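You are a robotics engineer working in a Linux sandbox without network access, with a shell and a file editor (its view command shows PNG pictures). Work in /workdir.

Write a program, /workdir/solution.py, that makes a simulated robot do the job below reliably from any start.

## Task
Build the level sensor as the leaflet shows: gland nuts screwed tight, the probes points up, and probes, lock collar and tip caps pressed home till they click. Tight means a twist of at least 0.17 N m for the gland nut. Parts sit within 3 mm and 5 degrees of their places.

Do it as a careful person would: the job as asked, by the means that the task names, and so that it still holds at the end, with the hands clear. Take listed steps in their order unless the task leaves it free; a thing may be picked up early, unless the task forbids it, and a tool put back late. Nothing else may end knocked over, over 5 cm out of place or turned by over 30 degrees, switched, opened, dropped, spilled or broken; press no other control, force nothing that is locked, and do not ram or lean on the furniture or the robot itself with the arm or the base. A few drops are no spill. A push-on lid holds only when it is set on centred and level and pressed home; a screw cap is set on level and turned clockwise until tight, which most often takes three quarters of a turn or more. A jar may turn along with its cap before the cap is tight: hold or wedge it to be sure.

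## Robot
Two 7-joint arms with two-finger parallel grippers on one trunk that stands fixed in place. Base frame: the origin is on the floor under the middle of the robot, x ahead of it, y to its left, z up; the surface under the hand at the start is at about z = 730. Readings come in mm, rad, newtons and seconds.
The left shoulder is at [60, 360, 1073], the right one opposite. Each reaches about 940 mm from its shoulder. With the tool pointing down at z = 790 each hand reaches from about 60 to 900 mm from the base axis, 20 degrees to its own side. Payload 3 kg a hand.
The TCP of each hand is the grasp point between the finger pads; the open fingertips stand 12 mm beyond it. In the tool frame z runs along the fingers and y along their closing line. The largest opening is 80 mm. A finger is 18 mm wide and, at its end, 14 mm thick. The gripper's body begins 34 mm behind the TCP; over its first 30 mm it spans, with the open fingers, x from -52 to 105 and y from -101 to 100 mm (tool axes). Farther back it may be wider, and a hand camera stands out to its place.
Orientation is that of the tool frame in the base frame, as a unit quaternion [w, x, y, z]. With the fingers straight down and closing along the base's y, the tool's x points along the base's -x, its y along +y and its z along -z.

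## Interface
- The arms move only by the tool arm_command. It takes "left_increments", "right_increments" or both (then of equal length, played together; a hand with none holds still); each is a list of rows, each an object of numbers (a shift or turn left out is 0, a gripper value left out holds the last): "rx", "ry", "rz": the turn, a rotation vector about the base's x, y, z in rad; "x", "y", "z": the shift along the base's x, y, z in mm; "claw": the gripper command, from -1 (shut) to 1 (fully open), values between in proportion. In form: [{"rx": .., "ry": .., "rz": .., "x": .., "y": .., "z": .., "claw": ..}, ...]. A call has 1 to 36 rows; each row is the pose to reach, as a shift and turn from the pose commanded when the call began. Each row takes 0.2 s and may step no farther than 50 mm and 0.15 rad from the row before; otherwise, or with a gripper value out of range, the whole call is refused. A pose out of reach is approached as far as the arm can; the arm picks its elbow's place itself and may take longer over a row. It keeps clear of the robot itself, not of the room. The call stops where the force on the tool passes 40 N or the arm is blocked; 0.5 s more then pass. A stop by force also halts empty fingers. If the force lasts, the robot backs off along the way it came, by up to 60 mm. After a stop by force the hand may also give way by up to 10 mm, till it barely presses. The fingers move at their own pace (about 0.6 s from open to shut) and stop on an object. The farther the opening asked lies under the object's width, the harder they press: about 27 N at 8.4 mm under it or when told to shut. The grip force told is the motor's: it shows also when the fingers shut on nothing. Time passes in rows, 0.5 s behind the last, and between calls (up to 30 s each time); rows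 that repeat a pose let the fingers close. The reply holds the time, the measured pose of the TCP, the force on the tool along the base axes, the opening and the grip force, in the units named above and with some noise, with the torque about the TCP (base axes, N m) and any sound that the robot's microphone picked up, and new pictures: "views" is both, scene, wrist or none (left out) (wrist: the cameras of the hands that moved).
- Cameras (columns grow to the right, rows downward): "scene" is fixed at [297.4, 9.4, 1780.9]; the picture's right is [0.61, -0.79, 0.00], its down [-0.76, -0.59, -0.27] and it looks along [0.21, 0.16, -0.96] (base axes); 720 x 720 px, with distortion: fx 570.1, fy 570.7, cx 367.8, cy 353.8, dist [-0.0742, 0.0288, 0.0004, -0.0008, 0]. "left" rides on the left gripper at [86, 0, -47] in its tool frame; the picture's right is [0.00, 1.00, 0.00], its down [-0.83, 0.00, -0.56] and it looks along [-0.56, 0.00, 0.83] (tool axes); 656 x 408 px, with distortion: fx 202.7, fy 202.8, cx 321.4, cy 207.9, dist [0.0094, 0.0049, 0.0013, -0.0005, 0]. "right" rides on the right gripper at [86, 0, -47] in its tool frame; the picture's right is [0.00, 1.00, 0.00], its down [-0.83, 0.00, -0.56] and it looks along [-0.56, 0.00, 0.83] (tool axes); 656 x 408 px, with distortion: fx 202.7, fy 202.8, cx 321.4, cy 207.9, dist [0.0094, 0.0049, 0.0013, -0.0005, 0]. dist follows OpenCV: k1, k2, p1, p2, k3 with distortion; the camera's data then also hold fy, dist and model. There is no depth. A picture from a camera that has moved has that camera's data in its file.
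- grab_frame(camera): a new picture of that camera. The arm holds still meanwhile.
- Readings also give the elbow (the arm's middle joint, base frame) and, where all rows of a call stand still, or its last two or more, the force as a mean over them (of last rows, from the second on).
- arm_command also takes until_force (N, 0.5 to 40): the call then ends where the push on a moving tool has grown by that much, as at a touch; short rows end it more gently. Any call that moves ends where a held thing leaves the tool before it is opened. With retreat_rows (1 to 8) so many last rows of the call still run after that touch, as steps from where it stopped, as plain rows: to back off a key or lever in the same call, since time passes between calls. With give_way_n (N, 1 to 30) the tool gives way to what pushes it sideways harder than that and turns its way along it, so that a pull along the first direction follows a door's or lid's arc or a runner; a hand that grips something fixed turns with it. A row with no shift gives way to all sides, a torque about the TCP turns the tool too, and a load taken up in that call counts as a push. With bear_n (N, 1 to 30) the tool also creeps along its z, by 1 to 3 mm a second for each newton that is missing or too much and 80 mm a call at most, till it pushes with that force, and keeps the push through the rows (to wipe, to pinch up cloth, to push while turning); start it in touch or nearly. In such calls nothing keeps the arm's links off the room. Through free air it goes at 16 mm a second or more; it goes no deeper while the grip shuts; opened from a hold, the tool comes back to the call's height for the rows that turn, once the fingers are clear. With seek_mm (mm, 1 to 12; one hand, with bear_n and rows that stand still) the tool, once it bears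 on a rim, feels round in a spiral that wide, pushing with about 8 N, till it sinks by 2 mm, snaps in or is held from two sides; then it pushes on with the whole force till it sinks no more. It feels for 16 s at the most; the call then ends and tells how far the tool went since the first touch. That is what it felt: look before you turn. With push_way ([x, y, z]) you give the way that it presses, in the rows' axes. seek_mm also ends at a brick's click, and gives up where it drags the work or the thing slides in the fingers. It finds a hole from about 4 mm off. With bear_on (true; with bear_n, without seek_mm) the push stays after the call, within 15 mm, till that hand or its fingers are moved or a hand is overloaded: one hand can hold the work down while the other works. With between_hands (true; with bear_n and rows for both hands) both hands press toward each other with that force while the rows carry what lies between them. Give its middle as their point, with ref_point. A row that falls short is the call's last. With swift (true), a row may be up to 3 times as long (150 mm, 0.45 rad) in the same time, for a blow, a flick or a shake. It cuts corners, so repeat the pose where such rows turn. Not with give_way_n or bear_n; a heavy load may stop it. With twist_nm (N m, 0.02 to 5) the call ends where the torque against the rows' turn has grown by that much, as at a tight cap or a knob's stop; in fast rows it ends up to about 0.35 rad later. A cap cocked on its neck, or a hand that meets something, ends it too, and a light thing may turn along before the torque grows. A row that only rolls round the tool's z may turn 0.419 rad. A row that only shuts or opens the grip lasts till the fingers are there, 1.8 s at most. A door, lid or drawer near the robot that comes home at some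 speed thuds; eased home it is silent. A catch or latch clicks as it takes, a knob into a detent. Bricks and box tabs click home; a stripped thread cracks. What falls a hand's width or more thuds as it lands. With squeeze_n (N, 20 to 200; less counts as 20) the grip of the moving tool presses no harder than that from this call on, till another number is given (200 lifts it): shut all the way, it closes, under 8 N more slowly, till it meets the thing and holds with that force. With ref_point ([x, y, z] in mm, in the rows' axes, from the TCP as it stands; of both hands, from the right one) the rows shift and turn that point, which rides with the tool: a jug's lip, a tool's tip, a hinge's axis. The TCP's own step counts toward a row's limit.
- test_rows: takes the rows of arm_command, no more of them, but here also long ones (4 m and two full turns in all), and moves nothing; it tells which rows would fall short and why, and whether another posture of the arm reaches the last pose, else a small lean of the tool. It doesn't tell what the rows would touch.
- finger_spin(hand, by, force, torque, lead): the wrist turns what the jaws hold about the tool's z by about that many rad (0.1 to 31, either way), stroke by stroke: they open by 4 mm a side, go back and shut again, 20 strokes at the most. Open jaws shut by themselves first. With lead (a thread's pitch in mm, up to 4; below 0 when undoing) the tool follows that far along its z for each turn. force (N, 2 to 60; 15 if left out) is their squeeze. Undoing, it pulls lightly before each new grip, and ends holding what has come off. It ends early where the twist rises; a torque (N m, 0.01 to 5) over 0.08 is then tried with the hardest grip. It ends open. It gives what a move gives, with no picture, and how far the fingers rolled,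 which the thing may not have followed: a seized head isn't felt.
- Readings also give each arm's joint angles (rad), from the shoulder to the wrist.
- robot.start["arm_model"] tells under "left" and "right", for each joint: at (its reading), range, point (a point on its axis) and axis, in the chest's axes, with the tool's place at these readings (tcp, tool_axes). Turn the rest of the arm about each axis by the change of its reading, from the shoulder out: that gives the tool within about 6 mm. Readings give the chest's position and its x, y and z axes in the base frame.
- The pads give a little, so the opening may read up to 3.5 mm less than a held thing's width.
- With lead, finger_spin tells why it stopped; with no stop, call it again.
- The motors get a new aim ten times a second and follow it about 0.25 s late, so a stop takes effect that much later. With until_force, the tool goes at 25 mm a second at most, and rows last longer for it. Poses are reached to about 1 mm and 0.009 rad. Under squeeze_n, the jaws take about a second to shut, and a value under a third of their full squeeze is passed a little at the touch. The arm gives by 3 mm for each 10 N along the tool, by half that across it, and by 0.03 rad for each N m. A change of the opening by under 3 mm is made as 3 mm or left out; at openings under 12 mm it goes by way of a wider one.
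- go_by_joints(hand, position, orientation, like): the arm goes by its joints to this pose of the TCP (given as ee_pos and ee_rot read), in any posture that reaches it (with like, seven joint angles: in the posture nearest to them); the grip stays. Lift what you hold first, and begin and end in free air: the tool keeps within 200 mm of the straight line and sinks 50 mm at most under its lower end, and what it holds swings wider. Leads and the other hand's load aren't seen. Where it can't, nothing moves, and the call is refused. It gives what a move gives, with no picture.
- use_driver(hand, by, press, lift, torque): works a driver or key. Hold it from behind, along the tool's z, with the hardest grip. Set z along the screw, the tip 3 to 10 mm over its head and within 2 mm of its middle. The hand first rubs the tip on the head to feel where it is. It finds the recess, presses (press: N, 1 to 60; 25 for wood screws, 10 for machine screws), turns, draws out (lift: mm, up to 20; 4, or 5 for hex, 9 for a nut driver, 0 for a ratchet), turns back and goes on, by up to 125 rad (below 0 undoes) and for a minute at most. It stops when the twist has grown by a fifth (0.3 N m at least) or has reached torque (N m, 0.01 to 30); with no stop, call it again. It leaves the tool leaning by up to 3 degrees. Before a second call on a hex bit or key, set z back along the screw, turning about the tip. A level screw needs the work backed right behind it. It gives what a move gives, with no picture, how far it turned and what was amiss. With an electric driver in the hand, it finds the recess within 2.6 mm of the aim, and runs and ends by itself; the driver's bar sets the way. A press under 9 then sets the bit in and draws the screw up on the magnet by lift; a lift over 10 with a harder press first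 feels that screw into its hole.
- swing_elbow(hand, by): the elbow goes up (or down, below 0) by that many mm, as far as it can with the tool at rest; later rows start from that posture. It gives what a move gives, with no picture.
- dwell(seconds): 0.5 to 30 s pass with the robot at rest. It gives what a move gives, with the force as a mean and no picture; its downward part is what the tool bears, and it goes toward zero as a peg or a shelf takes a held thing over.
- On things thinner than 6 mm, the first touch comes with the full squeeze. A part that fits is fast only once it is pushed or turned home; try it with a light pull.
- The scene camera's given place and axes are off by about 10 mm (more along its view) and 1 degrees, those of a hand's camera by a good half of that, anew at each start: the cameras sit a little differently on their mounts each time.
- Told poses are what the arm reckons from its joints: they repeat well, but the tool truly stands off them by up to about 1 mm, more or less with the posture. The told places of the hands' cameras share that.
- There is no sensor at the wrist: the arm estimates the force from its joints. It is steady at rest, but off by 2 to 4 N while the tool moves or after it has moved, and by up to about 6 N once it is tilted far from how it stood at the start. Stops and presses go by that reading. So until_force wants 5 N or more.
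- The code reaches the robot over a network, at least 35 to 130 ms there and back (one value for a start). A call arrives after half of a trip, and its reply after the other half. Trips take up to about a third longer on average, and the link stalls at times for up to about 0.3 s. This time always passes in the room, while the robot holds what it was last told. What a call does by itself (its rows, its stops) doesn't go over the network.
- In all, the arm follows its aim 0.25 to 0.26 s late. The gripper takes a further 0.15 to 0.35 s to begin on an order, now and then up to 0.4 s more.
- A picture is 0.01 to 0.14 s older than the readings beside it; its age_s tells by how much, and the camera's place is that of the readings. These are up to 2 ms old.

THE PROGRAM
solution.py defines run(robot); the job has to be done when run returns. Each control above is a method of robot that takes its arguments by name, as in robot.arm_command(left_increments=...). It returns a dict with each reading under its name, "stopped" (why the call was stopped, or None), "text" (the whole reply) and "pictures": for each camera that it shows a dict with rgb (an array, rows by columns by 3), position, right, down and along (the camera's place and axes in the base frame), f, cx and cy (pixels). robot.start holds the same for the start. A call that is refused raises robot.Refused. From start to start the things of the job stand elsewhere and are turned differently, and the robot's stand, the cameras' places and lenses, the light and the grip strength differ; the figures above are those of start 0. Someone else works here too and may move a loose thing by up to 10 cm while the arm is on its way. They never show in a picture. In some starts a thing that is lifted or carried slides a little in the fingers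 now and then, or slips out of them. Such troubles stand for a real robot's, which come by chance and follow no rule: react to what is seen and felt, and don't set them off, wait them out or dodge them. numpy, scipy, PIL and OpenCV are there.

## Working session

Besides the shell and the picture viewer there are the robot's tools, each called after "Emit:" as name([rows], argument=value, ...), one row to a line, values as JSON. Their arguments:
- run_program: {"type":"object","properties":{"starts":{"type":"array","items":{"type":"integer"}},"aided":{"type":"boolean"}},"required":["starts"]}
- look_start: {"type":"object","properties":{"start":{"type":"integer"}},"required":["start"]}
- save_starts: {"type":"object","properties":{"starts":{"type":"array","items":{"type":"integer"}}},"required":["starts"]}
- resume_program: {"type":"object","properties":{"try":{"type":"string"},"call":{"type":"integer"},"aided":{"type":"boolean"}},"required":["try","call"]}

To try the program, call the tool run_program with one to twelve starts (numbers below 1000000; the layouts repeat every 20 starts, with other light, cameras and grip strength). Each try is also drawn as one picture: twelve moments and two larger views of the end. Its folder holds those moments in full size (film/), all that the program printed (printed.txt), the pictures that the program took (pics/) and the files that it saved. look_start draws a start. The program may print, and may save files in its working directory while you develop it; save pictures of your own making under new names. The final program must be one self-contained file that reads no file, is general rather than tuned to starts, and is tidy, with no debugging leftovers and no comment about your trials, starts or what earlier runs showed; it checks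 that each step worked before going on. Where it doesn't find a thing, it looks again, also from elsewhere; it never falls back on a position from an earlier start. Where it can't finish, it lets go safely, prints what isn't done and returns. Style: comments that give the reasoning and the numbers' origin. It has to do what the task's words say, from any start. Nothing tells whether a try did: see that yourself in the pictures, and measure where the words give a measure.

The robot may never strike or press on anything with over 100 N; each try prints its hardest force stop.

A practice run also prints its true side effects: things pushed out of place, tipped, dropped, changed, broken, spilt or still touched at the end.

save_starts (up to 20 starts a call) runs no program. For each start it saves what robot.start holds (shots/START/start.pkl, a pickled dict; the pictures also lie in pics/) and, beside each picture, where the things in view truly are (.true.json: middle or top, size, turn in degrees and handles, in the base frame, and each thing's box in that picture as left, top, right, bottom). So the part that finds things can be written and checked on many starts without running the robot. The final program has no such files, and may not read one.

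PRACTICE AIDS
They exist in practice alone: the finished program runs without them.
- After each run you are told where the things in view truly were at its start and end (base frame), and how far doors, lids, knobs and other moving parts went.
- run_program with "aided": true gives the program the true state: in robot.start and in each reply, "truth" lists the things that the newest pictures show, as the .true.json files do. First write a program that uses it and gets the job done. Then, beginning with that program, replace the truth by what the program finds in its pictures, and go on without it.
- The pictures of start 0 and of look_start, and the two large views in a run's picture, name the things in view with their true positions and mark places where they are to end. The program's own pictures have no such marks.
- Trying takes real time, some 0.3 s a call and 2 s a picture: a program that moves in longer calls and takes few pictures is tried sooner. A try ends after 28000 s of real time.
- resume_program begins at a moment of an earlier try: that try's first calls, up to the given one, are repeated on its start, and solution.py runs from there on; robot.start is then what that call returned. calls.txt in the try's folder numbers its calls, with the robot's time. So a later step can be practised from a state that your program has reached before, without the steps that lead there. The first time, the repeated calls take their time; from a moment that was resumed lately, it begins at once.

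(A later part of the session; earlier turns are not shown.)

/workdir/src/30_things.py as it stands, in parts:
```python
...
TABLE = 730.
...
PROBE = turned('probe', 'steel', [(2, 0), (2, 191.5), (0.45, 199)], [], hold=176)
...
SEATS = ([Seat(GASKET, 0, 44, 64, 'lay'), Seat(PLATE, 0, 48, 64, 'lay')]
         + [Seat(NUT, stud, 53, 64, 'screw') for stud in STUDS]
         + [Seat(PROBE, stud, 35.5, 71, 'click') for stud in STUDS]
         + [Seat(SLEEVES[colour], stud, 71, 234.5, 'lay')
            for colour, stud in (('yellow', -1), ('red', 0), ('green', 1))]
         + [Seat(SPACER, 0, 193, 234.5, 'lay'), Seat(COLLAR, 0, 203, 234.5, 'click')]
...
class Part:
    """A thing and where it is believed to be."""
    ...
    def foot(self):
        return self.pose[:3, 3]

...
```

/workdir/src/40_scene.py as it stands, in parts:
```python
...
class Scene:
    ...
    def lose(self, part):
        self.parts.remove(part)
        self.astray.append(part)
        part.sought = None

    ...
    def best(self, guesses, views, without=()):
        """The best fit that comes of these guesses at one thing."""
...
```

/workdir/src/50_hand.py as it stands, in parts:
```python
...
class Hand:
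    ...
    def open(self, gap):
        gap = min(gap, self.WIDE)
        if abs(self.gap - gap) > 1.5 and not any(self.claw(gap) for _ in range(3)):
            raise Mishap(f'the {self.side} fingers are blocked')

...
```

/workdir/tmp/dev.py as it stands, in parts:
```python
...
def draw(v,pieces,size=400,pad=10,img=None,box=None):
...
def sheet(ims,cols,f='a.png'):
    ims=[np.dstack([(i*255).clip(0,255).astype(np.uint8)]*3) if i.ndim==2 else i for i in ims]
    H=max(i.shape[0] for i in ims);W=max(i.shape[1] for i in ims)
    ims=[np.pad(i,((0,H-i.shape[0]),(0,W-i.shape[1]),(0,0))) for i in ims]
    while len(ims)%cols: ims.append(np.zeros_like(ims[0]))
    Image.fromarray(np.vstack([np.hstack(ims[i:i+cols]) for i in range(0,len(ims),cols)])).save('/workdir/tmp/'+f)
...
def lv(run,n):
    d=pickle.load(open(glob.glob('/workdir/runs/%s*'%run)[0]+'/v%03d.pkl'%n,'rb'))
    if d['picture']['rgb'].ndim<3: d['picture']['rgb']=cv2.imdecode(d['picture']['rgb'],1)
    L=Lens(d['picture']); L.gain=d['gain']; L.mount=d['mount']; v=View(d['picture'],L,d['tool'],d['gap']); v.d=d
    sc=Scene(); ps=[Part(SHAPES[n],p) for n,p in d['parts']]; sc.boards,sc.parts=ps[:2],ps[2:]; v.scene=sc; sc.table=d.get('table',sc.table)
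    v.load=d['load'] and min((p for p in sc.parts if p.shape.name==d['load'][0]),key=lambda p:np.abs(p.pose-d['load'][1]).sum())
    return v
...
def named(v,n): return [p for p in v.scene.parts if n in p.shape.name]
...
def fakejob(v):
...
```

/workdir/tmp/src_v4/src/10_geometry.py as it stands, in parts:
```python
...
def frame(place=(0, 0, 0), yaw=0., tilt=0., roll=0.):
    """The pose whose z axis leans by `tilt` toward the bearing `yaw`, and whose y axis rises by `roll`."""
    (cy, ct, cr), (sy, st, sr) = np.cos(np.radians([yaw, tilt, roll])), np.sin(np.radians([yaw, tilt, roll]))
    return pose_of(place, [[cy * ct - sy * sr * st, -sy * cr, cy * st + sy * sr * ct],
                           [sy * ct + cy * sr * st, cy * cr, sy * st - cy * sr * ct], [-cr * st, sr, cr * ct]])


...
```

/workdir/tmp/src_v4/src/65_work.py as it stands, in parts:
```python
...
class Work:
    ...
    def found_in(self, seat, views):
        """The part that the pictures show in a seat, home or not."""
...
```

```bash
cd /workdir && cat src/30_things.py; cat tmp/dev.py; cat tmp/devtail.py
```

```text
# ---------------------------------------------------------------------------
# The kit. Sizes are measured on the parts. Each shape has its origin in the
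# middle of its foot, with x along its length and z up as it is built in.
# ---------------------------------------------------------------------------

TABLE = 730.
PITCH = 46.          # from stud to stud
BOARD_HEIGHT = 9.
SUPPORT_TOP = 21.    # over the table: gasket, plate and spacer wait on two ribs each
LEAFLET_LEAN = 29.


class Shape:
    """Convex solids, each (points, material), of which the first is the body. Solids of no
    material are only obstacles. Holes are rings of points in the top or the foot. `hold`
    is the height at which the middle of the pads takes the thing from above."""

    def __init__(self, name, solids, holes=(), hold=0., reversible=False):
        self.name, self.solids, self.holes, self.hold, self.reversible = name, solids, holes, hold, reversible
        body, self.material = solids[0]
        self.length, self.width, self.height = np.ptp(body, axis=0)
        self.round = abs(self.length - self.width) < 1
        self.size = max(self.length, self.height)
        self.small = self.size < 30
        self.waist = body[body[:, 0] > self.length / 2 - 0.1, 2].max()   # up to here it has its full width
        self.skin = slab(self.length, self.width, (0, self.height), step=6)
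        self.bulk = [points for points, _ in solids]


def turned(name, material, profile, holes, hold, reversible=False):
    return Shape(name, [(lathe(profile), material)], [lathe([hole]) for hole in holes], hold, reversible)


def bar(name, material, length, width, height, bore, hold):
    return Shape(name, [(slab(length, width, (0, height)), material)],
                 [lathe([(bore, height)], (k * PITCH, 0)) for k in (-1, 0, 1)], hold)


def board(name, fittings):
    return Shape(name, [(slab(260, 250, (0, BOARD_HEIGHT)), 'wood')] + fittings)


def ribs(x, y, length):
    return [(slab(length, 9, (BOARD_HEIGHT, SUPPORT_TOP), (x, y + side * 23)), None) for side in (-1, 1)]


def pins(radius, height, places, material='black'):
    return [(rod(radius, (BOARD_HEIGHT, BOARD_HEIGHT + height), at), material) for at in places]


HEAD = Shape('sensor head', [(slab(155.5, 75.3, (0.5, 43.5)), 'blue'), (slab(20, 20, (12, 32), (87, 0)), None)]
             + [(rod(6, (44, 63.5), (k * PITCH, 0), 20), 'stud') for k in (-1, 0, 1)], hold=34)
GASKET = bar('gasket', 'rust', 136, 40, 4, bore=6.6, hold=5)
PLATE = bar('mounting plate', 'steel', 184, 50, 5, bore=6.6, hold=5)
SPACER = bar('spacer bar', 'white', 116, 22, 9, bore=2.6, hold=7)
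NUT = turned('gland nut', 'brass', [(11.8, 0), (11.8, 14), (10.7, 18)], [(2.9, 18), (6.2, 0)], hold=14)
PROBE = turned('probe', 'steel', [(2, 0), (2, 191.5), (0.45, 199)], [], hold=176)
SLEEVES = {colour: turned(colour + ' sleeve', colour, [(5.8, 0), (5.8, 122)], [(2.5, 122), (2.5, 0)], 114, True)
           for colour in ('yellow', 'red', 'green')}
COLLAR = turned('lock collar', 'orange', [(7.8, 0), (7.8, 10)], [(2.3, 10), (2.3, 0)], 10, True)
CAP = turned('tip cap', 'black', [(5.8, 0), (5.8, 19.5), (3.8, 22)], [], hold=15)

# What the two boards hold in fixed slots, as (shape, x, y, height over the table).
ROD_SLOTS = [(GASKET, -62, 0, SUPPORT_TOP), (PLATE, 10, 0, SUPPORT_TOP)] + [(PROBE, 85, y, 13) for y in (-15, 35, 85)]
SLEEVE_SLOTS = [(SPACER, 20, 40, SUPPORT_TOP)] + [
    (SLEEVES[colour], 90, y, BOARD_HEIGHT) for colour, y in (('green', 20), ('yellow', -35), ('red', -90))]
ROD_BOARD = board('board of the probes', ribs(-62, 0, 50) + ribs(10, 0, 60)
                  + [(slab(25, 129.3, (BOARD_HEIGHT, 43.2), (85.2, 35)), 'black')])
SLEEVE_BOARD = board('board of the sleeves', ribs(20, 40, 32) + pins(5, 6.5, [(-72, y) for y in (90, 40, -10)])
                     + pins(1.7, 8.5, [(-72, -59), (-72, -99), (-25, -99), (20, -58)], None)
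                     + pins(2, 50, [slot[1:3] for slot in SLEEVE_SLOTS[1:]], None))
SLOTS = {ROD_BOARD: ROD_SLOTS, SLEEVE_BOARD: SLEEVE_SLOTS}

# An A3 sheet that leans back; as an obstacle it is a flight of steps.
LEAFLET = Shape('leaflet', [(carry(frame(tilt=LEAFLET_LEAN), slab(0.1, 420, (0, 301))), 'white')])
LEAFLET.bulk = [block((z * np.tan(np.radians(LEAFLET_LEAN)) - 3, 200), (-214, 214), (0, z + 4))
                for z in range(0, 263, 4)]


class Seat(namedtuple('Seat', 'shape stud foot mouth fastening')):
    """Where a part goes. The studs count -1, 0, 1 toward the cable gland.
    Over the table, the part's foot first meets the work at `mouth` and ends at `foot`."""

    def __str__(self):
        which = ('on the outer stud', 'in the middle', 'at the cable gland')[self.stud + 1]
        return f'{self.shape.name} {which}' if self.shape.round else self.shape.name


# The leaflet's steps. The heights add up from the head's top at 44, its studs' at 64
# and the probes' points at 234.5.
STUDS = (1, 0, -1)
SEATS = ([Seat(GASKET, 0, 44, 64, 'lay'), Seat(PLATE, 0, 48, 64, 'lay')]
         + [Seat(NUT, stud, 53, 64, 'screw') for stud in STUDS]
         + [Seat(PROBE, stud, 35.5, 71, 'click') for stud in STUDS]
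         + [Seat(SLEEVES[colour], stud, 71, 234.5, 'lay')
            for colour, stud in (('yellow', -1), ('red', 0), ('green', 1))]
         + [Seat(SPACER, 0, 193, 234.5, 'lay'), Seat(COLLAR, 0, 203, 234.5, 'click')]
         + [Seat(CAP, stud, 219.5, 234.5, 'click') for stud in STUDS])


class Part:
    """A thing and where it is believed to be."""

    def __init__(self, shape, pose):
        self.shape, self.pose = shape, pose
        self.failed = []      # the hands with which a go at it has failed
        self.detours = 0      # how often it has been put down on its way
        self.sought = None    # where it has been looked for since it went astray

    @property
    def foot(self):
        return self.pose[:3, 3]

    @property
    def axis(self):
        return self.pose[:3, 2]

    @property
    def middle(self):
        return carry(self.pose, (0, 0, self.shape.height / 2))

    @property
    def stands_tall(self):
        return self.shape.round and not self.shape.small and abs(self.axis[2]) > 0.95

    @property
    def solids(self):
        return [carry(self.pose, points) for points, _ in self.shape.solids]

    def contains(self, point, margin=0.):
        sides = np.array([self.shape.length, self.shape.width, self.shape.height])
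        return (np.abs((point - self.middle) @ self.pose[:3, :3]) < sides / 2 + margin).all()

    def end_for_end(self):
        return Part(self.shape, self.pose @ frame((0, 0, self.shape.height), tilt=180))

    def outlines_from(self, view):
        """The (points, material) that have an outline in this view. A hole seen at a slant has none."""
        eye = carry(inverse(self.pose), view.camera()[:3, 3])
        facing = [hole for hole in self.shape.holes
                  if (eye - hole[0])[2] * np.sign(hole[0, 2] - 1) > 0.4 * np.linalg.norm(eye - hole[0])]
        solids = [solid for solid in self.shape.solids if solid[1]]
        if self.shape in (PLATE, SPACER):   # their sides are as dull as the table; only the face that looks up is light
            (body, material), axis = solids[0], np.argmax(abs(self.pose[2, :3]))
            heights = body[:, axis] * self.pose[2, axis]
            solids = [(body[heights > heights.mean()], material)]
        return solids + [(hole, 'hole') for hole in facing]


def resting(shape, place, ground, yaw, tilt=0.):
    """A part with its middle over `place` and its lowest point on the ground."""
    lift = abs(np.cos(np.radians(tilt))) * shape.height / 2 + np.sin(np.radians(tilt)) * shape.width / 2
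    return Part(shape, frame((*place[:2], ground + lift), yaw, tilt) @ frame((0, 0, -shape.height / 2)))


import glob,json,pickle,sys,time
from PIL import Image
import os
for _f in sorted(glob.glob('/workdir/src/*.py')): exec(compile(open(_f).read(),_f,'exec'))
np.set_printoptions(suppress=True,precision=2,linewidth=170)
DIRS=sorted(glob.glob('/workdir/runs/011_*'))
def toolof(r,h):
    q=r[h+'_ee_rot']; return pose_of(r[h+'_ee_pos'],Rotation.from_quat([*q[1:],q[0]]).as_matrix())
def load(f,lens,h):
    d=pickle.load(open(f,'rb')); return View(d[0],lens,toolof(d[1],h),d[1][h+'_finger_gap'])
def lensof(f): return Lens(pickle.load(open(f,'rb'))[0])
def draw(v,pieces,size=400,pad=10,img=None,box=None):
    allp=np.vstack(pieces);lo=np.maximum(allp.min(0)-pad,0).astype(int);hi=np.minimum(allp.max(0)+pad,[655,407]).astype(int)
    if box is not None: lo,hi=np.array(box[:2]),np.array(box[2:])
    if (hi<=lo+2).any(): return np.zeros((10,10,3),np.uint8)
    sc=size/max(hi-lo); src=v.rgb if img is None else img
    if src.ndim==2: src=np.dstack([src*255.]*3)
    im=cv2.resize(src[lo[1]:hi[1],lo[0]:hi[0]].astype(np.float32),None,fx=sc,fy=sc,interpolation=cv2.INTER_CUBIC).clip(0,255).astype(np.uint8)
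    for p in pieces:
        h=cv2.convexHull((((np.clip(p,-2000,2000)-lo+.5)*sc-.5)*16).astype(np.int32));cv2.polylines(im,[h],True,(255,0,255),1,cv2.LINE_AA,4)
    return np.ascontiguousarray(im[::-1,::-1])
def label(im,t): cv2.putText(im,str(t),(2,11),0,.4,(0,255,255),1); return im
def sheet(ims,cols,f='a.png'):
    ims=[np.dstack([(i*255).clip(0,255).astype(np.uint8)]*3) if i.ndim==2 else i for i in ims]
    H=max(i.shape[0] for i in ims);W=max(i.shape[1] for i in ims)
    ims=[np.pad(i,((0,H-i.shape[0]),(0,W-i.shape[1]),(0,0))) for i in ims]
    while len(ims)%cols: ims.append(np.zeros_like(ims[0]))
    Image.fromarray(np.vstack([np.hstack(ims[i:i+cols]) for i in range(0,len(ims),cols)])).save('/workdir/tmp/'+f)
def truth(d,n): return [t for t in json.load(open(d+'/truth.json')) if n in t['name']]
SHAPES={s.name:s for s in (HEAD,GASKET,PLATE,SPACER,NUT,PROBE,COLLAR,CAP,LEAFLET,ROD_BOARD,SLEEVE_BOARD,*SLEEVES.values())}
def lv(run,n):
    d=pickle.load(open(glob.glob('/workdir/runs/%s*'%run)[0]+'/v%03d.pkl'%n,'rb'))
    if d['picture']['rgb'].ndim<3: d['picture']['rgb']=cv2.imdecode(d['picture']['rgb'],1)
    L=Lens(d['picture']); L.gain=d['gain']; L.mount=d['mount']; v=View(d['picture'],L,d['tool'],d['gap']); v.d=d
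    sc=Scene(); ps=[Part(SHAPES[n],p) for n,p in d['parts']]; sc.boards,sc.parts=ps[:2],ps[2:]; v.scene=sc; sc.table=d.get('table',sc.table)
    v.load=d['load'] and min((p for p in sc.parts if p.shape.name==d['load'][0]),key=lambda p:np.abs(p.pose-d['load'][1]).sum())
    return v
def ov(v,parts,size=400,pad=12,img=None,box=None):
    return draw(v,[v.project(carry(p.pose,pts)) for p in parts for pts,_ in p.outlines_from(v)],size,pad,img,box)
def raw(v,parts,size=400,pad=12,img=None):
    allp=np.vstack([v.project(s) for p in parts for s in p.solids]);lo=np.maximum(allp.min(0)-pad,0).astype(int);hi=np.minimum(allp.max(0)+pad,[655,407]).astype(int)
    return draw(v,[np.array([[-99,-99],[-98,-99],[-99,-98.]])],size,pad,img,(*lo,*hi))
def named(v,n): return [p for p in v.scene.parts if n in p.shape.name]
def tru(v,n): return [t for t in v.d['truth'] if n in t['name']]
class FakeRobot:
    class Refused(Exception): pass
    def __init__(s): s.start=pickle.load(open('/workdir/shots/0/start.pkl','rb'))
    def test_rows(s,**k): return {'text':''}
def fakejob(v):
    j=Job(FakeRobot()); j.scene.boards,j.scene.parts=v.scene.boards,v.scene.parts; j.work=Work(j.link,j.scene,named(v,'head')[0]); j.crew.hand=j.crew.hands[v.d['side']=='right']
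    for h in j.crew.hands: h.margin=12
    j.scene.table=v.d.get('table',np.array([[250.,-400],[1100,850]]))
    for seat in SEATS:
        try: hm=j.work.home(seat)
        except Exception: break
        for p in j.scene.parts:
            if p.shape is seat.shape and np.linalg.norm(p.foot-hm[:3,3])<6: j.work.built[seat]=p
    j.rooms=[Clearance(j.scene,m) for m in (1.5,4)]; return j
def setpose(j,h,tool,gap=None):
    j.link.reading=dict(j.link.reading); q=Rotation.from_matrix(tool[:3,:3]).as_quat()
    j.link.reading[h.side+'_ee_pos']=tool[:3,3]; j.link.reading[h.side+'_ee_rot']=[q[3],*q[:3]]
    if gap is not None: j.link.reading[h.side+'_finger_gap']=gap
AM=pickle.load(open('/workdir/shots/0/start.pkl','rb'))['arm_model']
def fk(side,q):
    m=AM[side]; T=np.eye(4); pts=[]; axs=[]
    for a,p,ax,qq in zip(m['at'],m['point'],m['axis'],q):
        p=np.array(p); ax=np.array(ax); pts.append(carry(T,p)+(0,0,1073)); axs.append(T[:3,:3]@ax)
        R=Rotation.from_rotvec(ax*(qq-a)).as_matrix(); T=T@pose_of(p-R@p,R)
    return np.array(pts),np.array(axs),carry(T,m['tcp'])+(0,0,1073)
def withtop(j,run):
    f=sorted(glob.glob(glob.glob('/workdir/runs/%s*'%run)[0]+'/state*.pkl'))[-1]
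    class U(pickle.Unpickler):
        def persistent_load(_,i): return ([HEAD, GASKET, PLATE, SPACER, NUT, PROBE, COLLAR, CAP, LEAFLET, ROD_BOARD, SLEEVE_BOARD, *SLEEVES.values(),Part, Scene, Tabletop, Chart, Seat]+j.crew.hands)[i]
    st=U(open(f,'rb')).load()
    j.crew.tabletop=t=Tabletop.__new__(Tabletop); t.__dict__.update(st['top']); t.scene,t.chart=j.scene,Chart((600,250),800,5); t.cells=np.dstack([t.chart.xy,np.zeros(t.chart.xy.shape[:2])])
    return j


# ======== DEV ========
import pickle as _pk, time as _tm, traceback as _tb, random as _rd
np.set_printoptions(suppress=True, precision=1, linewidth=200)
_LOG = open('log.txt', 'w'); _ST = dict(n=0, pic=0, job=None, truth=[], drop=None, drops={})
def _log(*a):
    j = _ST['job']
    print('%6.1f #%d' % (j.link.reading['time_s'] if j else 0, _ST['n']), *a, file=_LOG, flush=True)
def _P(p): return '%s %s t%.0f' % (p.shape.name, p.middle, tilt_of(p.pose))
def _T(p):
    key = p.shape.name.split()[-1]
    c = [t for t in _ST['truth'] if key in t['name']]
    if not c: return ''
    t = min(c, key=lambda t: np.linalg.norm(p.middle - t['centre']))
    return 'err %s truetilt %s' % (p.middle - t['centre'], t['tilt'])
class _Robot:
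    def __init__(s, r): s._r = r; s.start = r.start; s.Refused = r.Refused
    def __getattr__(s, name):
        def f(**k):
            _ST['n'] += 1
            j = _ST['job']; h = k.get('hand') or ('left' if 'left_increments' in k else 'right')
            if name == 'arm_command' and _ST['drop'] is not None and j.hand.load and 'until_force' not in k:
                rows = k[h + '_increments']
                if not any('claw' in r for r in rows):
                    if _DROP.get('near'):
                        d = [apart(j.hand.load.middle + [r.get(a, 0) for a in 'xyz'], j.work.head.foot) for r in rows]
                        _ST['drop'] = next((i for i, x in enumerate(d) if x < _ST['radius']), 999)
                    if _ST['drop'] < len(rows):
                        i = _ST['drop']; rows = rows[:i] + [dict(r, claw=min((j.hand.gap + 8) / 40 - 1, 1)) for r in (rows + rows[-1:] * 3)[i:i + 3]]
                        getattr(s._r, name)(**{h + '_increments': rows[:36]}); _ST['n'] += 1; _ST['drop'] = None
                        r = dict(getattr(s._r, name)(**{h + '_increments': [{'claw': -1.}]}), stopped='INJECTED: the held thing left the tool')
                        _log('    INJECTED DROP', j.hand.load.shape.name, r[h + '_ee_pos']); return r
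                    _ST['drop'] -= len(rows)
            r = getattr(s._r, name)(**k)
            if name == 'grab_frame': _ST['truth'] = r.get('truth') or []
            elif name == 'test_rows':
                if 'fall short' in r['text']: _log('   test:', r['text'][:170])
            elif r['stopped'] or r.get('heard') or name in ('finger_spin', 'swing_elbow'):
                _log('   ', name, np.round(k.get('until_force', 0)), r[h + '_ee_pos'], r[h + '_ft_force'], r[h + '_finger_gap'], str(r['stopped']).replace('the force on the tool changed by as much as was asked', 'TOUCH#').split('#')[0][:150], r.get('heard', ''), r.get('fingers rolled', ''))
            return r
        return f
def _wrap(cls, name, after=None, before=None):
    old = getattr(cls, name)
    def new(self, *a, **k):
        if before: before(self, *a, **k)
        try: r = old(self, *a, **k)
        except Mishap as m:
            if not getattr(m, 'told', 0): m.told = 1; _log('MISHAP in', name, m)
            raise
        if after: after(self, r, *a, **k)
        return r
    setattr(cls, name, new)
def _look(self):
    r = self.link.robot.grab_frame(camera=self.side); p = r['pictures'][self.side]; _ST['pic'] += 1
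    j = _ST['job']
    _pk.dump(dict(picture=dict(p, rgb=cv2.imencode('.png', p['rgb'])[1]), tool=self.tool, gap=self.gap, side=self.side, gain=self.lens.gain, mount=self.lens.mount, truth=r.get('truth'), table=j.scene.table,
                  parts=[(q.shape.name, q.pose) for q in j.scene.boards + j.scene.parts], load=self.load and (self.load.shape.name, self.load.pose)), open('v%03d.pkl' % _ST['pic'], 'wb'))
    s = self.stance; _log('  look v%03d' % _ST['pic'], self.side, s.place, '%.0f %.0f' % (s.yaw, s.lean), 'q', np.array(self.link.reading[self.side + '_joint angles']))
    return View(p, self.lens, self.tool, self.gap)
Hand.look = _look
_wrap(Crew, 'survey', lambda s, r: _log('SURVEY', [h.lens.mount for h in s.hands], s.scene.table.ravel(), *['\n     ' + _P(p) for p in s.scene.parts if p.shape.small or p.shape in (HEAD, LEAFLET)], 'astray', len(s.scene.astray)))
_wrap(Job, 'build_in', lambda s, r, seat: r and _log('DONE', seat), lambda s, seat: _log('==', seat, 'go', s.goes, 'DOUBTED' * (seat in s.work.doubted)))
_wrap(Job, 'site_head', None, lambda s: _log('== site', s.goes))
_wrap(Scene, 'best', lambda s, r, *a, **k: _log('  best %.2f' % r.score, _P(r.part), _T(r.part)))
_wrap(Work, 'track', lambda s, r, v: _log('  track', r, s.head.foot, '%.1f' % bearing(s.head.pose[:, 0])))
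_wrap(Work, 'found_in', lambda s, r, seat, v: _log('  found_in', r and (carry(inverse(s.head.pose), r.foot) - (seat.stud * PITCH, 0, seat.foot), 't%.1f' % tilt_of(r.pose), _T(r)), 'clicks', s.link.snaps, s.link.pops))
def _after_take(s, r, p, w):
    _log('  take', _P(p), s.side, 'gap', s.gap, 'stance', s.stance.place, '%.0f %.0f %.0f' % s.stance[1:], 'grip', s.grip[:3, 3], 'up %.0f' % upright_lean(s.grip))
    key = p.shape.name.split()[-1]; n = _ST['drops'].get(key, 0)
    _ST['drop'] = None
    if p not in _ST['job'].work.built.values() and n < _MOST and _ST['rd'].random() < _DROP.get(key, _DROP.get('*', 0)):
        _ST['drop'] = _ST['rd'].randrange(1, 26); _ST['drops'][key] = n + 1; _ST['radius'] = _ST['rd'].uniform(50, 150)
_wrap(Hand, 'take', _after_take)
def _before_regard(s, v): _ST['grip'] = s.hand.grip; _ST['fits'] = []
def _after_regard(s, r, v):
    f = _ST.pop('fits'); n = (len(f) - 1) // 3
    _log('  regard steady %.2f z %.2f free %.2f' % (f[0].score, max([x.score for x in f[1:1 + min(n, 9)]] + [0]), max([x.score for x in f[1 + min(n, 9):]] + [0])), 'dfoot', s.hand.grip[:3, 3] - _ST['grip'][:3, 3], 'dlean %.1f' % (upright_lean(s.hand.grip) - upright_lean(_ST['grip'])), _T(s.hand.load))
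_wrap(Job, 'regard', _after_regard, _before_regard)
_bie = by_its_ends
def by_its_ends(p, *a):
    r = _bie(p, *a); _log('  ends %.2f' % r.score, _P(r.part), _T(r.part), 'flip' * int(r.part.axis @ p.axis < 0)); return r
def _after_fit(s, r, part, views, *a, **k):
    if 'fits' in _ST: _ST['fits'].append(r)
    else:
        who = [f.name for f in _tb.extract_stack(limit=4)[:2]]
        if who[1] in ('pick', 'track', 'find_leaflet', 'find_point'): _log('    fit(%s) %.2f' % (who[1], r.score), part.shape.name, 'd', r.part.middle - part.middle, 'axis %.0f' % bearing(r.part.axis) if who[1] == 'find_point' else '')
_wrap(Scene, 'fit', _after_fit)
for _c, _ns in ((Job, ('pick', 'offer', 'set_down', 'lay', 'click', 'screw', 'make_room', 'push')), (Crew, ('search',)), (Work, ('find_again',))):
    for _n in _ns: _wrap(_c, _n, None, (lambda n: lambda s, *a, **k: _log(' ', n, *[_P(x) for x in a if isinstance(x, Part)], k or ''))(_n))
_wrap(Job, 'plan_grips', lambda s, r, hand, part, *a: _log('  plan', hand.side, part.shape.name, len(r), '%.0f' % least(r)))
for _n in ('plan_slides', 'plan_shoves'): _wrap(Job, _n, (lambda n: lambda s, r, hand, part: _log(' ', n, hand.side, len(r), '%.0f' % least(r)))(_n))
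_wrap(Job, 'push', lambda s, r, *a, **k: _log('  went', r))
_wrap(Hand, 'untangle', None, lambda s: _log('  UNTANGLE', s.side))
_wrap(Hand, 'follow', lambda s, r, *a, **k: r or _log('  FELL SHORT', s.stance.place, a[-1].place))
_wrap(Hand, 'release', lambda s, r: _log('  release', s.stance.place, '%.0f %.0f' % s.stance[1:3]))
_init = Job.__init__
def _new_init(s, r): _init(s, r); _ST['job'] = s
Job.__init__ = _new_init
_SH = [HEAD, GASKET, PLATE, SPACER, NUT, PROBE, COLLAR, CAP, LEAFLET, ROD_BOARD, SLEEVE_BOARD, *SLEEVES.values()]
_CL = [Part, Scene, Tabletop, Chart, Seat]
def _ids(j): return _SH + _CL + j.crew.hands
def _save(s, seat):
    if s.goes or seat in s.work.doubted: return
    ids = _ids(s)
    class PK(_pk.Pickler):
        def persistent_id(_, o):
            for i, x in enumerate(ids):
                if o is x: return i
    w = {k: v for k, v in s.work.__dict__.items() if k not in ('link', 'scene')}
    PK(open('state%02d.pkl' % _ALL.index(seat), 'wb')).dump(dict(scene=s.scene.__dict__, work=w, top={k: v for k, v in s.crew.tabletop.__dict__.items() if k in ('bare', 'corners')}, sounds=(s.link.snaps, s.link.pops), side=s.hand.side,
        hands=[(h.lens.gain, h.lens.mount, h.easy_joints) for h in s.crew.hands], t=s.link.reading['time_s'], n=_ST['n']))
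    _log('STATE', _ALL.index(seat))
_wrap(Job, 'build_in', None, _save)
_ALL = SEATS[:]
def _restore(robot, f):
    robot.start = dict(robot.start, pictures={h: robot.grab_frame(camera=h)['pictures'][h] for h in ('left', 'right')})
    def stock(s):
        ids = _ids(s)
        class UP_(_pk.Unpickler):
            def persistent_load(_, i): return ids[i]
        st = UP_(open(f, 'rb')).load()
        s.scene.__dict__.update(st['scene']); s.work = Work(s.link, s.scene, None); s.work.__dict__.update(st['work']); s.link.snaps, s.link.pops = st['sounds']
        s.crew.tabletop = t = Tabletop.__new__(Tabletop); t.__dict__.update(st['top']); t.scene, t.chart = s.scene, Chart((600, 250), 800, 5); t.cells = np.dstack([t.chart.xy, np.zeros(t.chart.xy.shape[:2])])
        for h, (g, m, q) in zip(s.crew.hands, st['hands']): h.lens.gain, h.lens.mount, h.easy_joints, h.margin = g, m, q, 12.
        s.crew.hand = s.crew.hands[st['side'] == 'right']
        return True
    Job.take_stock, Job.site_head = stock, lambda s: True
_run = run
def run(robot):
    global SEATS
    _ST['rd'] = _rd.Random(int(abs(robot.start['pictures']['scene']['rgb'].astype(float).sum())) + _SEED)
    robot = _Robot(robot)
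    if _STATE: _restore(robot, _STATE)
    SEATS = SEATS[:_LIMIT]
    try: _run(robot)
    except Exception:
        _log(_tb.format_exc()); raise
    _log('END')
```

```bash
cd /workdir && grep -v 'test:' runs/027_start91/log.txt | sed -n 240,275p | cut -c1-170; echo; grep -v 'test:' runs/027_start219/log.txt | grep -n -A70 "INJECTED DROP tip cap" | cut -c1-150 | grep -v look | head -70
```

```text
 879.5 #427   take probe [640.  550.1 842.5] t0 left gap 3.1 stance [639.9 550.4 923.1] -30 0 -0 grip [ -0.5   0.  180.1] up 0
 879.5 #427   offer 
 881.2 #431     INJECTED DROP probe [471.2, 176.0, 1016.4]
 889.3 #432 MISHAP in follow the probe slipped out of the fingers
 889.3 #432 == probe in the middle go 1 
 889.3 #432   search probe [471.4 175.9 935.8] t0 
 895.5 #437     swing_elbow 0 [352.2, 402.9, 1109.8] [0.3, 0.4, 0.0] 80.0 None  
 896.9 #438   look v069 left [ 352.2  402.9 1109.8] -0 -0 q [-0.3 -0.9  0.2  2.7  0.1  1.3 -0.3]
 899.2 #441   look v070 right [ 352.5 -147.1 1109.5] -0 -0 q [ 0.5 -0.6  0.1  2.6  0.   1.2  0.6]
 904.1 #446   look v071 left [ 451.4  176.  1013.3] -0 0 q [-0.2 -0.3  0.6  2.5  0.2  0.9  0.2]
 907.3 #449   look v072 left [ 466.5  195.1 1013.1] -75 -0 q [-0.1 -0.3  0.4  2.5  0.1  0.9 -1. ]
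 910.5 #452   look v073 left [ 488.3  185.9 1013.5] -150 -0 q [ 0.1 -0.2  0.3  2.4  0.1  0.9 -2.3]
 918.1 #455   look v074 left [ 466.4  157.1 1013.2] 75 0 q [-0.4 -0.3  0.8  2.5  0.3  0.9  1.6]
 918.1 #455   best 0.44 probe [479.3 198.5 785. ] t90 err [  5.3  22.5 -88. ] truetilt 1
 918.1 #455   best 0.44 probe [463.7 152.9 785. ] t90 err [-10.3 -23.1 -88. ] truetilt 1
 918.1 #455   best 0.39 probe [ 427.8 -124.7  741. ] t90 err [ -46.2 -300.7 -132. ] truetilt 1
 918.1 #455   best 0.27 probe [562.6 -48.6 762. ] t90 err [  44.6 -223.6 -103. ] truetilt 0
 918.1 #455   best 0.27 probe [583.3 -29.  762. ] t90 err [  65.3 -204.  -103. ] truetilt 0
 921.9 #458     arm_command 0 [519.4, 255.2, 908.6] [-0.6, -0.4, 0.2] 80.0 stopped in row 8 (left hand): the force on the tool passed its limit at 58 N (the readings are 
 924.0 #458 MISHAP in follow the left arm was stopped: stopped in row 8 (left hand): the force on the tool passed its limit at 58 N (the readings are from after the stop)
 924.0 #458 == probe in the middle go 2 
 927.5 #462   look v075 left [ 489.4  193.5 1019.9] 45 -0 q [-0.3 -0.3  0.7  2.4  0.2  0.9  1. ]
 930.7 #465   look v076 left [ 493.2  163.4 1019.4] -30 0 q [-0.2 -0.2  0.6  2.4  0.1  0.9 -0.2]
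 930.7 #465   track True [472.3 175.9 730. ] -0.5
 930.7 #465   found_in None clicks 1 0
 933.5 #469   look v077 left [462.6 207.9 932.5] -30 -0 q [-0.2 -0.1  0.5  2.6  0.1  0.6 -0.2]
 940.8 #474   look v078 left [444.1 138.  875.8] -120 0 q [ 0.1  0.1  0.4  2.6 -0.1  0.5 -1.5]
 945.6 #478   look v079 left [498.8 193.6 942.9] -195 -0 q [ 0.1 -0.   0.3  2.5  0.   0.7 -3. ]
 945.6 #478   best 0.52 probe [479.4 198.8 785. ] t90 err [  5.4  22.8 -85. ] truetilt 1
 956.1 #483   look v080 left [600.8 185.1 833.9] -30 -0 q [ 0.1  0.4  0.2  2.1 -0.2  0.6 -0.1]
 964.7 #488   look v081 left [586.  221.6 833.8] 75 -0 q [ 0.2  0.4  0.   2.2 -0.   0.5  1.6]
 972.9 #493   look v082 left [397.6 217.6 822.7] 45 -0 q [ 0.3  0.1  0.1  2.8 -0.   0.2  1.2]
 977.1 #497   look v083 left [401.5 187.3 819.5] -30 0 q [ 0.2  0.1  0.3  2.8 -0.1  0.3  0. ]
 977.1 #497   ends 0.38 probe [463.4 199.  785. ] t90 err [-10.6  23.  -85. ] truetilt 1 flip
 977.1 #497 MISHAP in build_in the probe is not where it was
 977.1 #497 == probe in the middle go 3 

598:1840.5 #1063     INJECTED DROP tip cap [461.8, 71.9, 962.5]
599-1847.9 #1064 MISHAP in follow the tip cap slipped out of the fingers
600-1847.9 #1064 == tip cap in the middle go 1 
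601-1847.9 #1064   search tip cap [461.6  71.8 951.4] t56 
604-1856.4 #1074     swing_elbow 0 [330.3, -379.8, 1100.1] [-1.2, 0.6, 0.4] 80.0 None  
609-1884.0 #1092   best 0.63 tip cap [349.6  -9.9 735.8] t90 err [-0.4 -0.9 -0.2] truetilt 88
610-1884.0 #1092   best 0.04 tip cap [294.6  62.2 741. ] t0 err [-55.4  71.2   5. ] truetilt 88
611-1884.0 #1092   best 0.63 tip cap [349.6  -9.9 735.8] t90 err [-0.4 -0.9 -0.2] truetilt 88
612-1884.0 #1092   best 0.18 tip cap [340.6  60.1 735.8] t90 err [-9.4 69.1 -0.2] truetilt 88
613-1884.0 #1092   best 0.01 tip cap [296.2  46.4 741. ] t0 err [-53.8  55.4   5. ] truetilt 88
616-1892.5 #1099   track True [468.2 190.8 730. ] 174.8
617-1892.5 #1099   found_in None clicks 5 0
618-1892.5 #1099   search tip cap [461.6  71.8 951.4] t56 
625-1926.2 #1124   best 0.58 tip cap [349.6  -9.7 735.8] t90 err [-0.4 -0.7 -0.2] truetilt 88
626-1926.2 #1124   best 0.14 tip cap [340.  213.1 735.8] t90 err [-10.  222.1  -0.2] truetilt 88
627-1926.2 #1124   best 0.02 tip cap [297.5  68.1 735.8] t90 err [-52.5  77.1  -0.2] truetilt 88
628-1926.2 #1124   best 0.16 tip cap [340.4  62.4 735.8] t90 err [-9.6 71.4 -0.2] truetilt 88
629-1926.2 #1124   best 0.58 tip cap [349.5  -9.8 735.8] t90 err [-0.5 -0.8 -0.2] truetilt 88
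634-1953.9 #1143   best 0.63 tip cap [348.4 -10.7 735.8] t90 err [-1.6 -1.7 -0.2] truetilt 88
635-1953.9 #1143   best 0.06 tip cap [304.9  71.9 741. ] t0 err [-45.1  80.9   5. ] truetilt 88
636-1953.9 #1143   best 0.63 tip cap [348.4 -10.7 735.8] t90 err [-1.6 -1.7 -0.2] truetilt 88
637-1953.9 #1143   best 0.15 tip cap [341.5  82.9 735.8] t90 err [-8.5 91.9 -0.2] truetilt 88
638-1953.9 #1143   best 0.06 tip cap [305.1  72.  741. ] t0 err [-44.9  81.    5. ] truetilt 88
643-1975.3 #1157   best 0.78 tip cap [ 552.  -148.3  735.8] t90 err [-0.  -0.3 -0.2] truetilt 88
644-1975.3 #1157   best 0.46 tip cap [350.7  -9.  735.8] t90 err [ 0.7 -0.  -0.2] truetilt 88
645-1975.3 #1157   best 0.02 tip cap [322.  -53.2 741. ] t0 err [-28.  -44.2   5. ] truetilt 88
646-1975.3 #1157   best 0.00 tip cap [568.   56.7 750. ] t0 err [ 16.  204.7  14. ] truetilt 88
647-1975.3 #1157   best 0.04 tip cap [311.7 -80.2 741. ] t0 err [-38.3 -71.2   5. ] truetilt 88
651-1989.5 #1170   best 0.65 tip cap [ 551.7 -148.3  735.8] t90 err [-0.3 -0.3 -0.2] truetilt 88
652-1989.5 #1170   plan right tip cap 41 189
653-1989.5 #1170   plan left tip cap 42 145
654-1996.0 #1174     swing_elbow 0 [330.3, -379.9, 1099.8] [-1.8, 1.2, -0.6] 80.0 None  
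655-1997.5 #1174   pick tip cap [ 551.7 -148.3  735.8] t90 
657-2007.9 #1179     fit(pick) 0.84 tip cap d [-0.6  0.2  0. ] 
658-2014.2 #1184   take tip cap [ 551.1 -148.   735.8] t90 left gap 21.6 stance [ 550.2 -148.1  743.1] -92 -0 -0 grip [  0.1 -10.1   7.4] up 27
659-2014.2 #1184   set_down 
660-2025.1 #1190     arm_command 6 [516.7, 377.8, 742.4] [-0.6, -0.4, -0.6] 21.6 stopped in row 10 (left hand): TOUCH  
661-2028.8 #1191   release [516.8 377.7 742.3] -60 -0
662-2028.8 #1191 == tip cap in the middle go 2 
663-2028.8 #1191   found_in None clicks 5 0
667-2041.3 #1203   best 0.83 tip cap [516.6 376.9 735.8] t90 err [-0.4 -1.1 -0.2] truetilt 88
668-2041.3 #1203   plan left tip cap 628 39
```

```bash
cd /workdir && grep SURVEY runs/027_start219/log.txt | cut -c1-250; grep -v 'test:' runs/027_start219/log.txt | tail -n +668 | cut -c1-150 | grep -v -E "look|best 0.[0-2]|swing" | head -80; for r in runs/027_*; do echo $r $(grep SURVEY $r/log.txt | sed 's/.*)\] //'); done
```

```text
  53.1 #38 SURVEY [array([  3.6,   0.6, -15. ,   0.4,  -0.6,  -0.4]), array([-0. ,  2. , 11.8,  0.1, -0.6, -0.5])] [ 355. -290. 1140.  940.] 
2041.3 #1203   plan left tip cap 628 39
2041.3 #1203   pick tip cap [516.6 376.9 735.8] t90 
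2059.3 #1212     fit(pick) 0.52 tip cap d [0.7 0.7 0. ] 
2065.3 #1217   take tip cap [517.4 377.4 735.8] t90 left gap 11.0 stance [519.7 378.8 744.6] -150 -20 0 grip [-9.9  0.  12.9] up 70
2065.3 #1217   offer 
2072.9 #1222   regard steady 0.46 z 0.48 free 0.51 dfoot [-0.2 -0.1 -0.6] dlean -0.0 err [ 0.4 -1.4  1.4] truetilt 1
2072.9 #1222   track True [468.2 190.8 730. ] 174.8
2077.0 #1227     arm_command 6 [467.1, 182.7, 980.6] [0.6, 1.3, -1.8] 11.0 stopped in row 7 (left hand): TOUCH  
2084.3 #1232   click 
2084.3 #1233     arm_command 18.0 [469.1, 180.4, 964.5] [1.6, 2.0, -0.8] 11.0 stopped in row 11 (left hand): TOUCH snap 
2088.4 #1234   release [468.  180.9 964.5] -95 70
2088.4 #1234 == tip cap in the middle go 3 
2097.9 #1242   track True [467.6 189.6 730. ] 174.6
2097.9 #1242 DONE tip cap in the middle
2097.9 #1242 STATE 15
2097.9 #1242 == tip cap on the outer stud go 0 
2108.7 #1250   track True [469.5 190.3 730. ] 174.6
2122.3 #1260 MISHAP in build_in the tip cap is not where it was
2122.3 #1260 == tip cap on the outer stud go 1 
2122.3 #1260   search tip cap [ 557.4 -127.7  744.8] t90 
2157.7 #1288   track True [469.3 190.3 730. ] 174.6
2157.7 #1288   found_in None clicks 6 0
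2157.7 #1288   search tip cap [ 557.4 -127.7  744.8] t90 
2228.3 #1344   best 0.34 tip cap [357.8  -7.1 742.1] t34 err [7.8 1.9 6.1] truetilt 88
2326.8 #1415   best 0.32 tip cap [866.5 407.  735.8] t90 err [ 397.5  217.  -224.2] truetilt 0
2326.8 #1415   best 0.42 tip cap [857.1 411.4 735.8] t90 err [ 388.1  221.4 -224.2] truetilt 0
2326.8 #1415   best 0.45 tip cap [843.9 422.6 740.7] t158 err [ 374.9  232.6 -219.3] truetilt 0
2326.8 #1415   best 0.32 tip cap [818.  436.7 741. ] t180 err [ 349.   246.7 -219. ] truetilt 0
2385.9 #1457   best 0.33 tip cap [650.  778.7 741. ] t0 err [ 181.   588.7 -219. ] truetilt 0
2385.9 #1457   best 0.37 tip cap [648.8 814.6 741. ] t0 err [ 179.8  624.6 -219. ] truetilt 0
2404.7 #1469   best 0.42 tip cap [654.4 779.6 735.8] t90 err [ 185.4  589.6 -224.2] truetilt 0
2404.7 #1469   best 0.33 tip cap [688.  780.8 735.8] t90 err [ 219.   590.8 -224.2] truetilt 0
2417.2 #1480 MISHAP in build_in a tip cap is nowhere to be seen
2417.2 #1480 == tip cap on the outer stud go 7 
2428.8 #1487   track True [468.2 188.9 730. ] 174.4
2428.8 #1487   found_in None clicks 6 0
2428.8 #1487   search tip cap [ 557.4 -127.7  744.8] t90 
2468.7 #1520   best 0.44 tip cap [354.6 -12.5 739. ] t85 err [ 4.6 -3.5  3. ] truetilt 88
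2479.3 #1529   best 0.54 tip cap [350.7  -9.2 735.8] t90 err [ 0.7 -0.2 -0.2] truetilt 88
2479.3 #1529   plan right tip cap 888 52
2479.3 #1529   plan left tip cap 913 27
2493.3 #1536   track True [469.5 190.  730. ] 174.7
2493.3 #1536   pick tip cap [350.7  -9.2 735.8] t90 
2504.0 #1541     fit(pick) 0.60 tip cap d [-0.4 -0.6  0. ] 
2510.0 #1546   take tip cap [350.   -9.5 735.8] t90 right gap 11.0 stance [350.   -9.5 743.5] 232 -0 -0 grip [-11.    0.    7.7] up 90
2510.0 #1546   offer 
2523.7 #1552   regard steady 0.85 z 0.85 free 0.86 dfoot [-0.   0.1 -0. ] dlean 0.0 err [-0.3  0.7 -0.6] truetilt 2
2523.7 #1552   track False [469.5 190.  730. ] 174.7
2527.2 #1554   click 
2527.2 #1555     arm_command 18.0 [521.1, 181.3, 959.9] [-0.2, -3.8, 11.0] 11.0 None snap 
2532.4 #1557   release [521.  181.4 959.9] -35 90
2532.4 #1557 == tip cap on the outer stud go 8 
2542.0 #1565   track True [469.3 190.5 730. ] 174.6
2542.0 #1565 DONE tip cap on the outer stud
2547.9 #1568 END
runs/027_start203 [ 355. -445. 1145. 785.]
runs/027_start205 [ 410. -340. 1195. 890.]
runs/027_start217 [ 405. -340. 1195. 890.]
runs/027_start219 [ 355. -290. 1140. 940.]
runs/027_start88 [ 460. -345. 1250. 890.]
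runs/027_start89 [ 310. -340. 1095. 890.]
runs/027_start91 [ 355. -390. 1140. 840.]
runs/027_start92 [ 305. -290. 1095. 940.]
runs/027_start93 [ 255. -390. 1040. 840.]
runs/027_start94 [ 405. -440. 1195. 790.]
runs/027_start95 [ 405. -440. 1190. 785.]
runs/027_start98 [ 405. -395. 1185. 835.]
```

```bash
cd /workdir && cat > tmp/t94.py <<'EOF'
exec(open('tmp/dev.py').read())
run='027_start91'
for ns in ((71,72,73,74),(75,76)):
    vs=[lv(run,n) for n in ns]; sc=vs[0].scene
    for v in vs: v.lens=vs[0].lens
    sc.parts=[p for p in sc.parts if not (p.shape is PROBE and not p.stands_tall)]
    for nut in named(vs[0],'nut'):
        g=Part(PROBE,frame((*nut.foot[:2],TABLE+42)))
        f=sc.best([g],vs)
        print(ns,nut.foot,'%.2f'%f.score,f.part.foot)
vs=[lv(run,n) for n in (75,76)]; j=fakejob(vs[0]); sc=j.scene
p=[p for p in sc.parts if p.shape is PROBE and not p.stands_tall][0]; sc.lose(p)
r=j.work.found_in(SEATS[6],vs); print(SEATS[6], r and r.foot)
vs=[lv(run,n) for n in (71,72,73,74)]
sheet([draw(v,[np.array([[-99,-99],[-98,-99],[-99,-98.]])],640,0,None,(0,0,655,407)) for v in vs],2)
EOF
python tmp/t94.py
```

```text
(71, 72, 73, 74) [518.04 175.74 783.  ] 0.72 [518.05 174.75 772.  ]
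(71, 72, 73, 74) [472.04 176.07 783.  ] 0.71 [474.47 176.31 772.  ]
(71, 72, 73, 74) [426.04 176.4  783.  ] 0.27 [427.06 177.17 772.  ]
(75, 76) [518.04 175.74 783.  ] 0.74 [518.85 175.09 772.  ]
(75, 76) [472.04 176.07 783.  ] 0.75 [474.46 177.24 772.  ]
(75, 76) [426.04 176.4  783.  ] 0.32 [426.19 177.28 772.  ]
probe in the middle [472.08 175.57 766.68]
```

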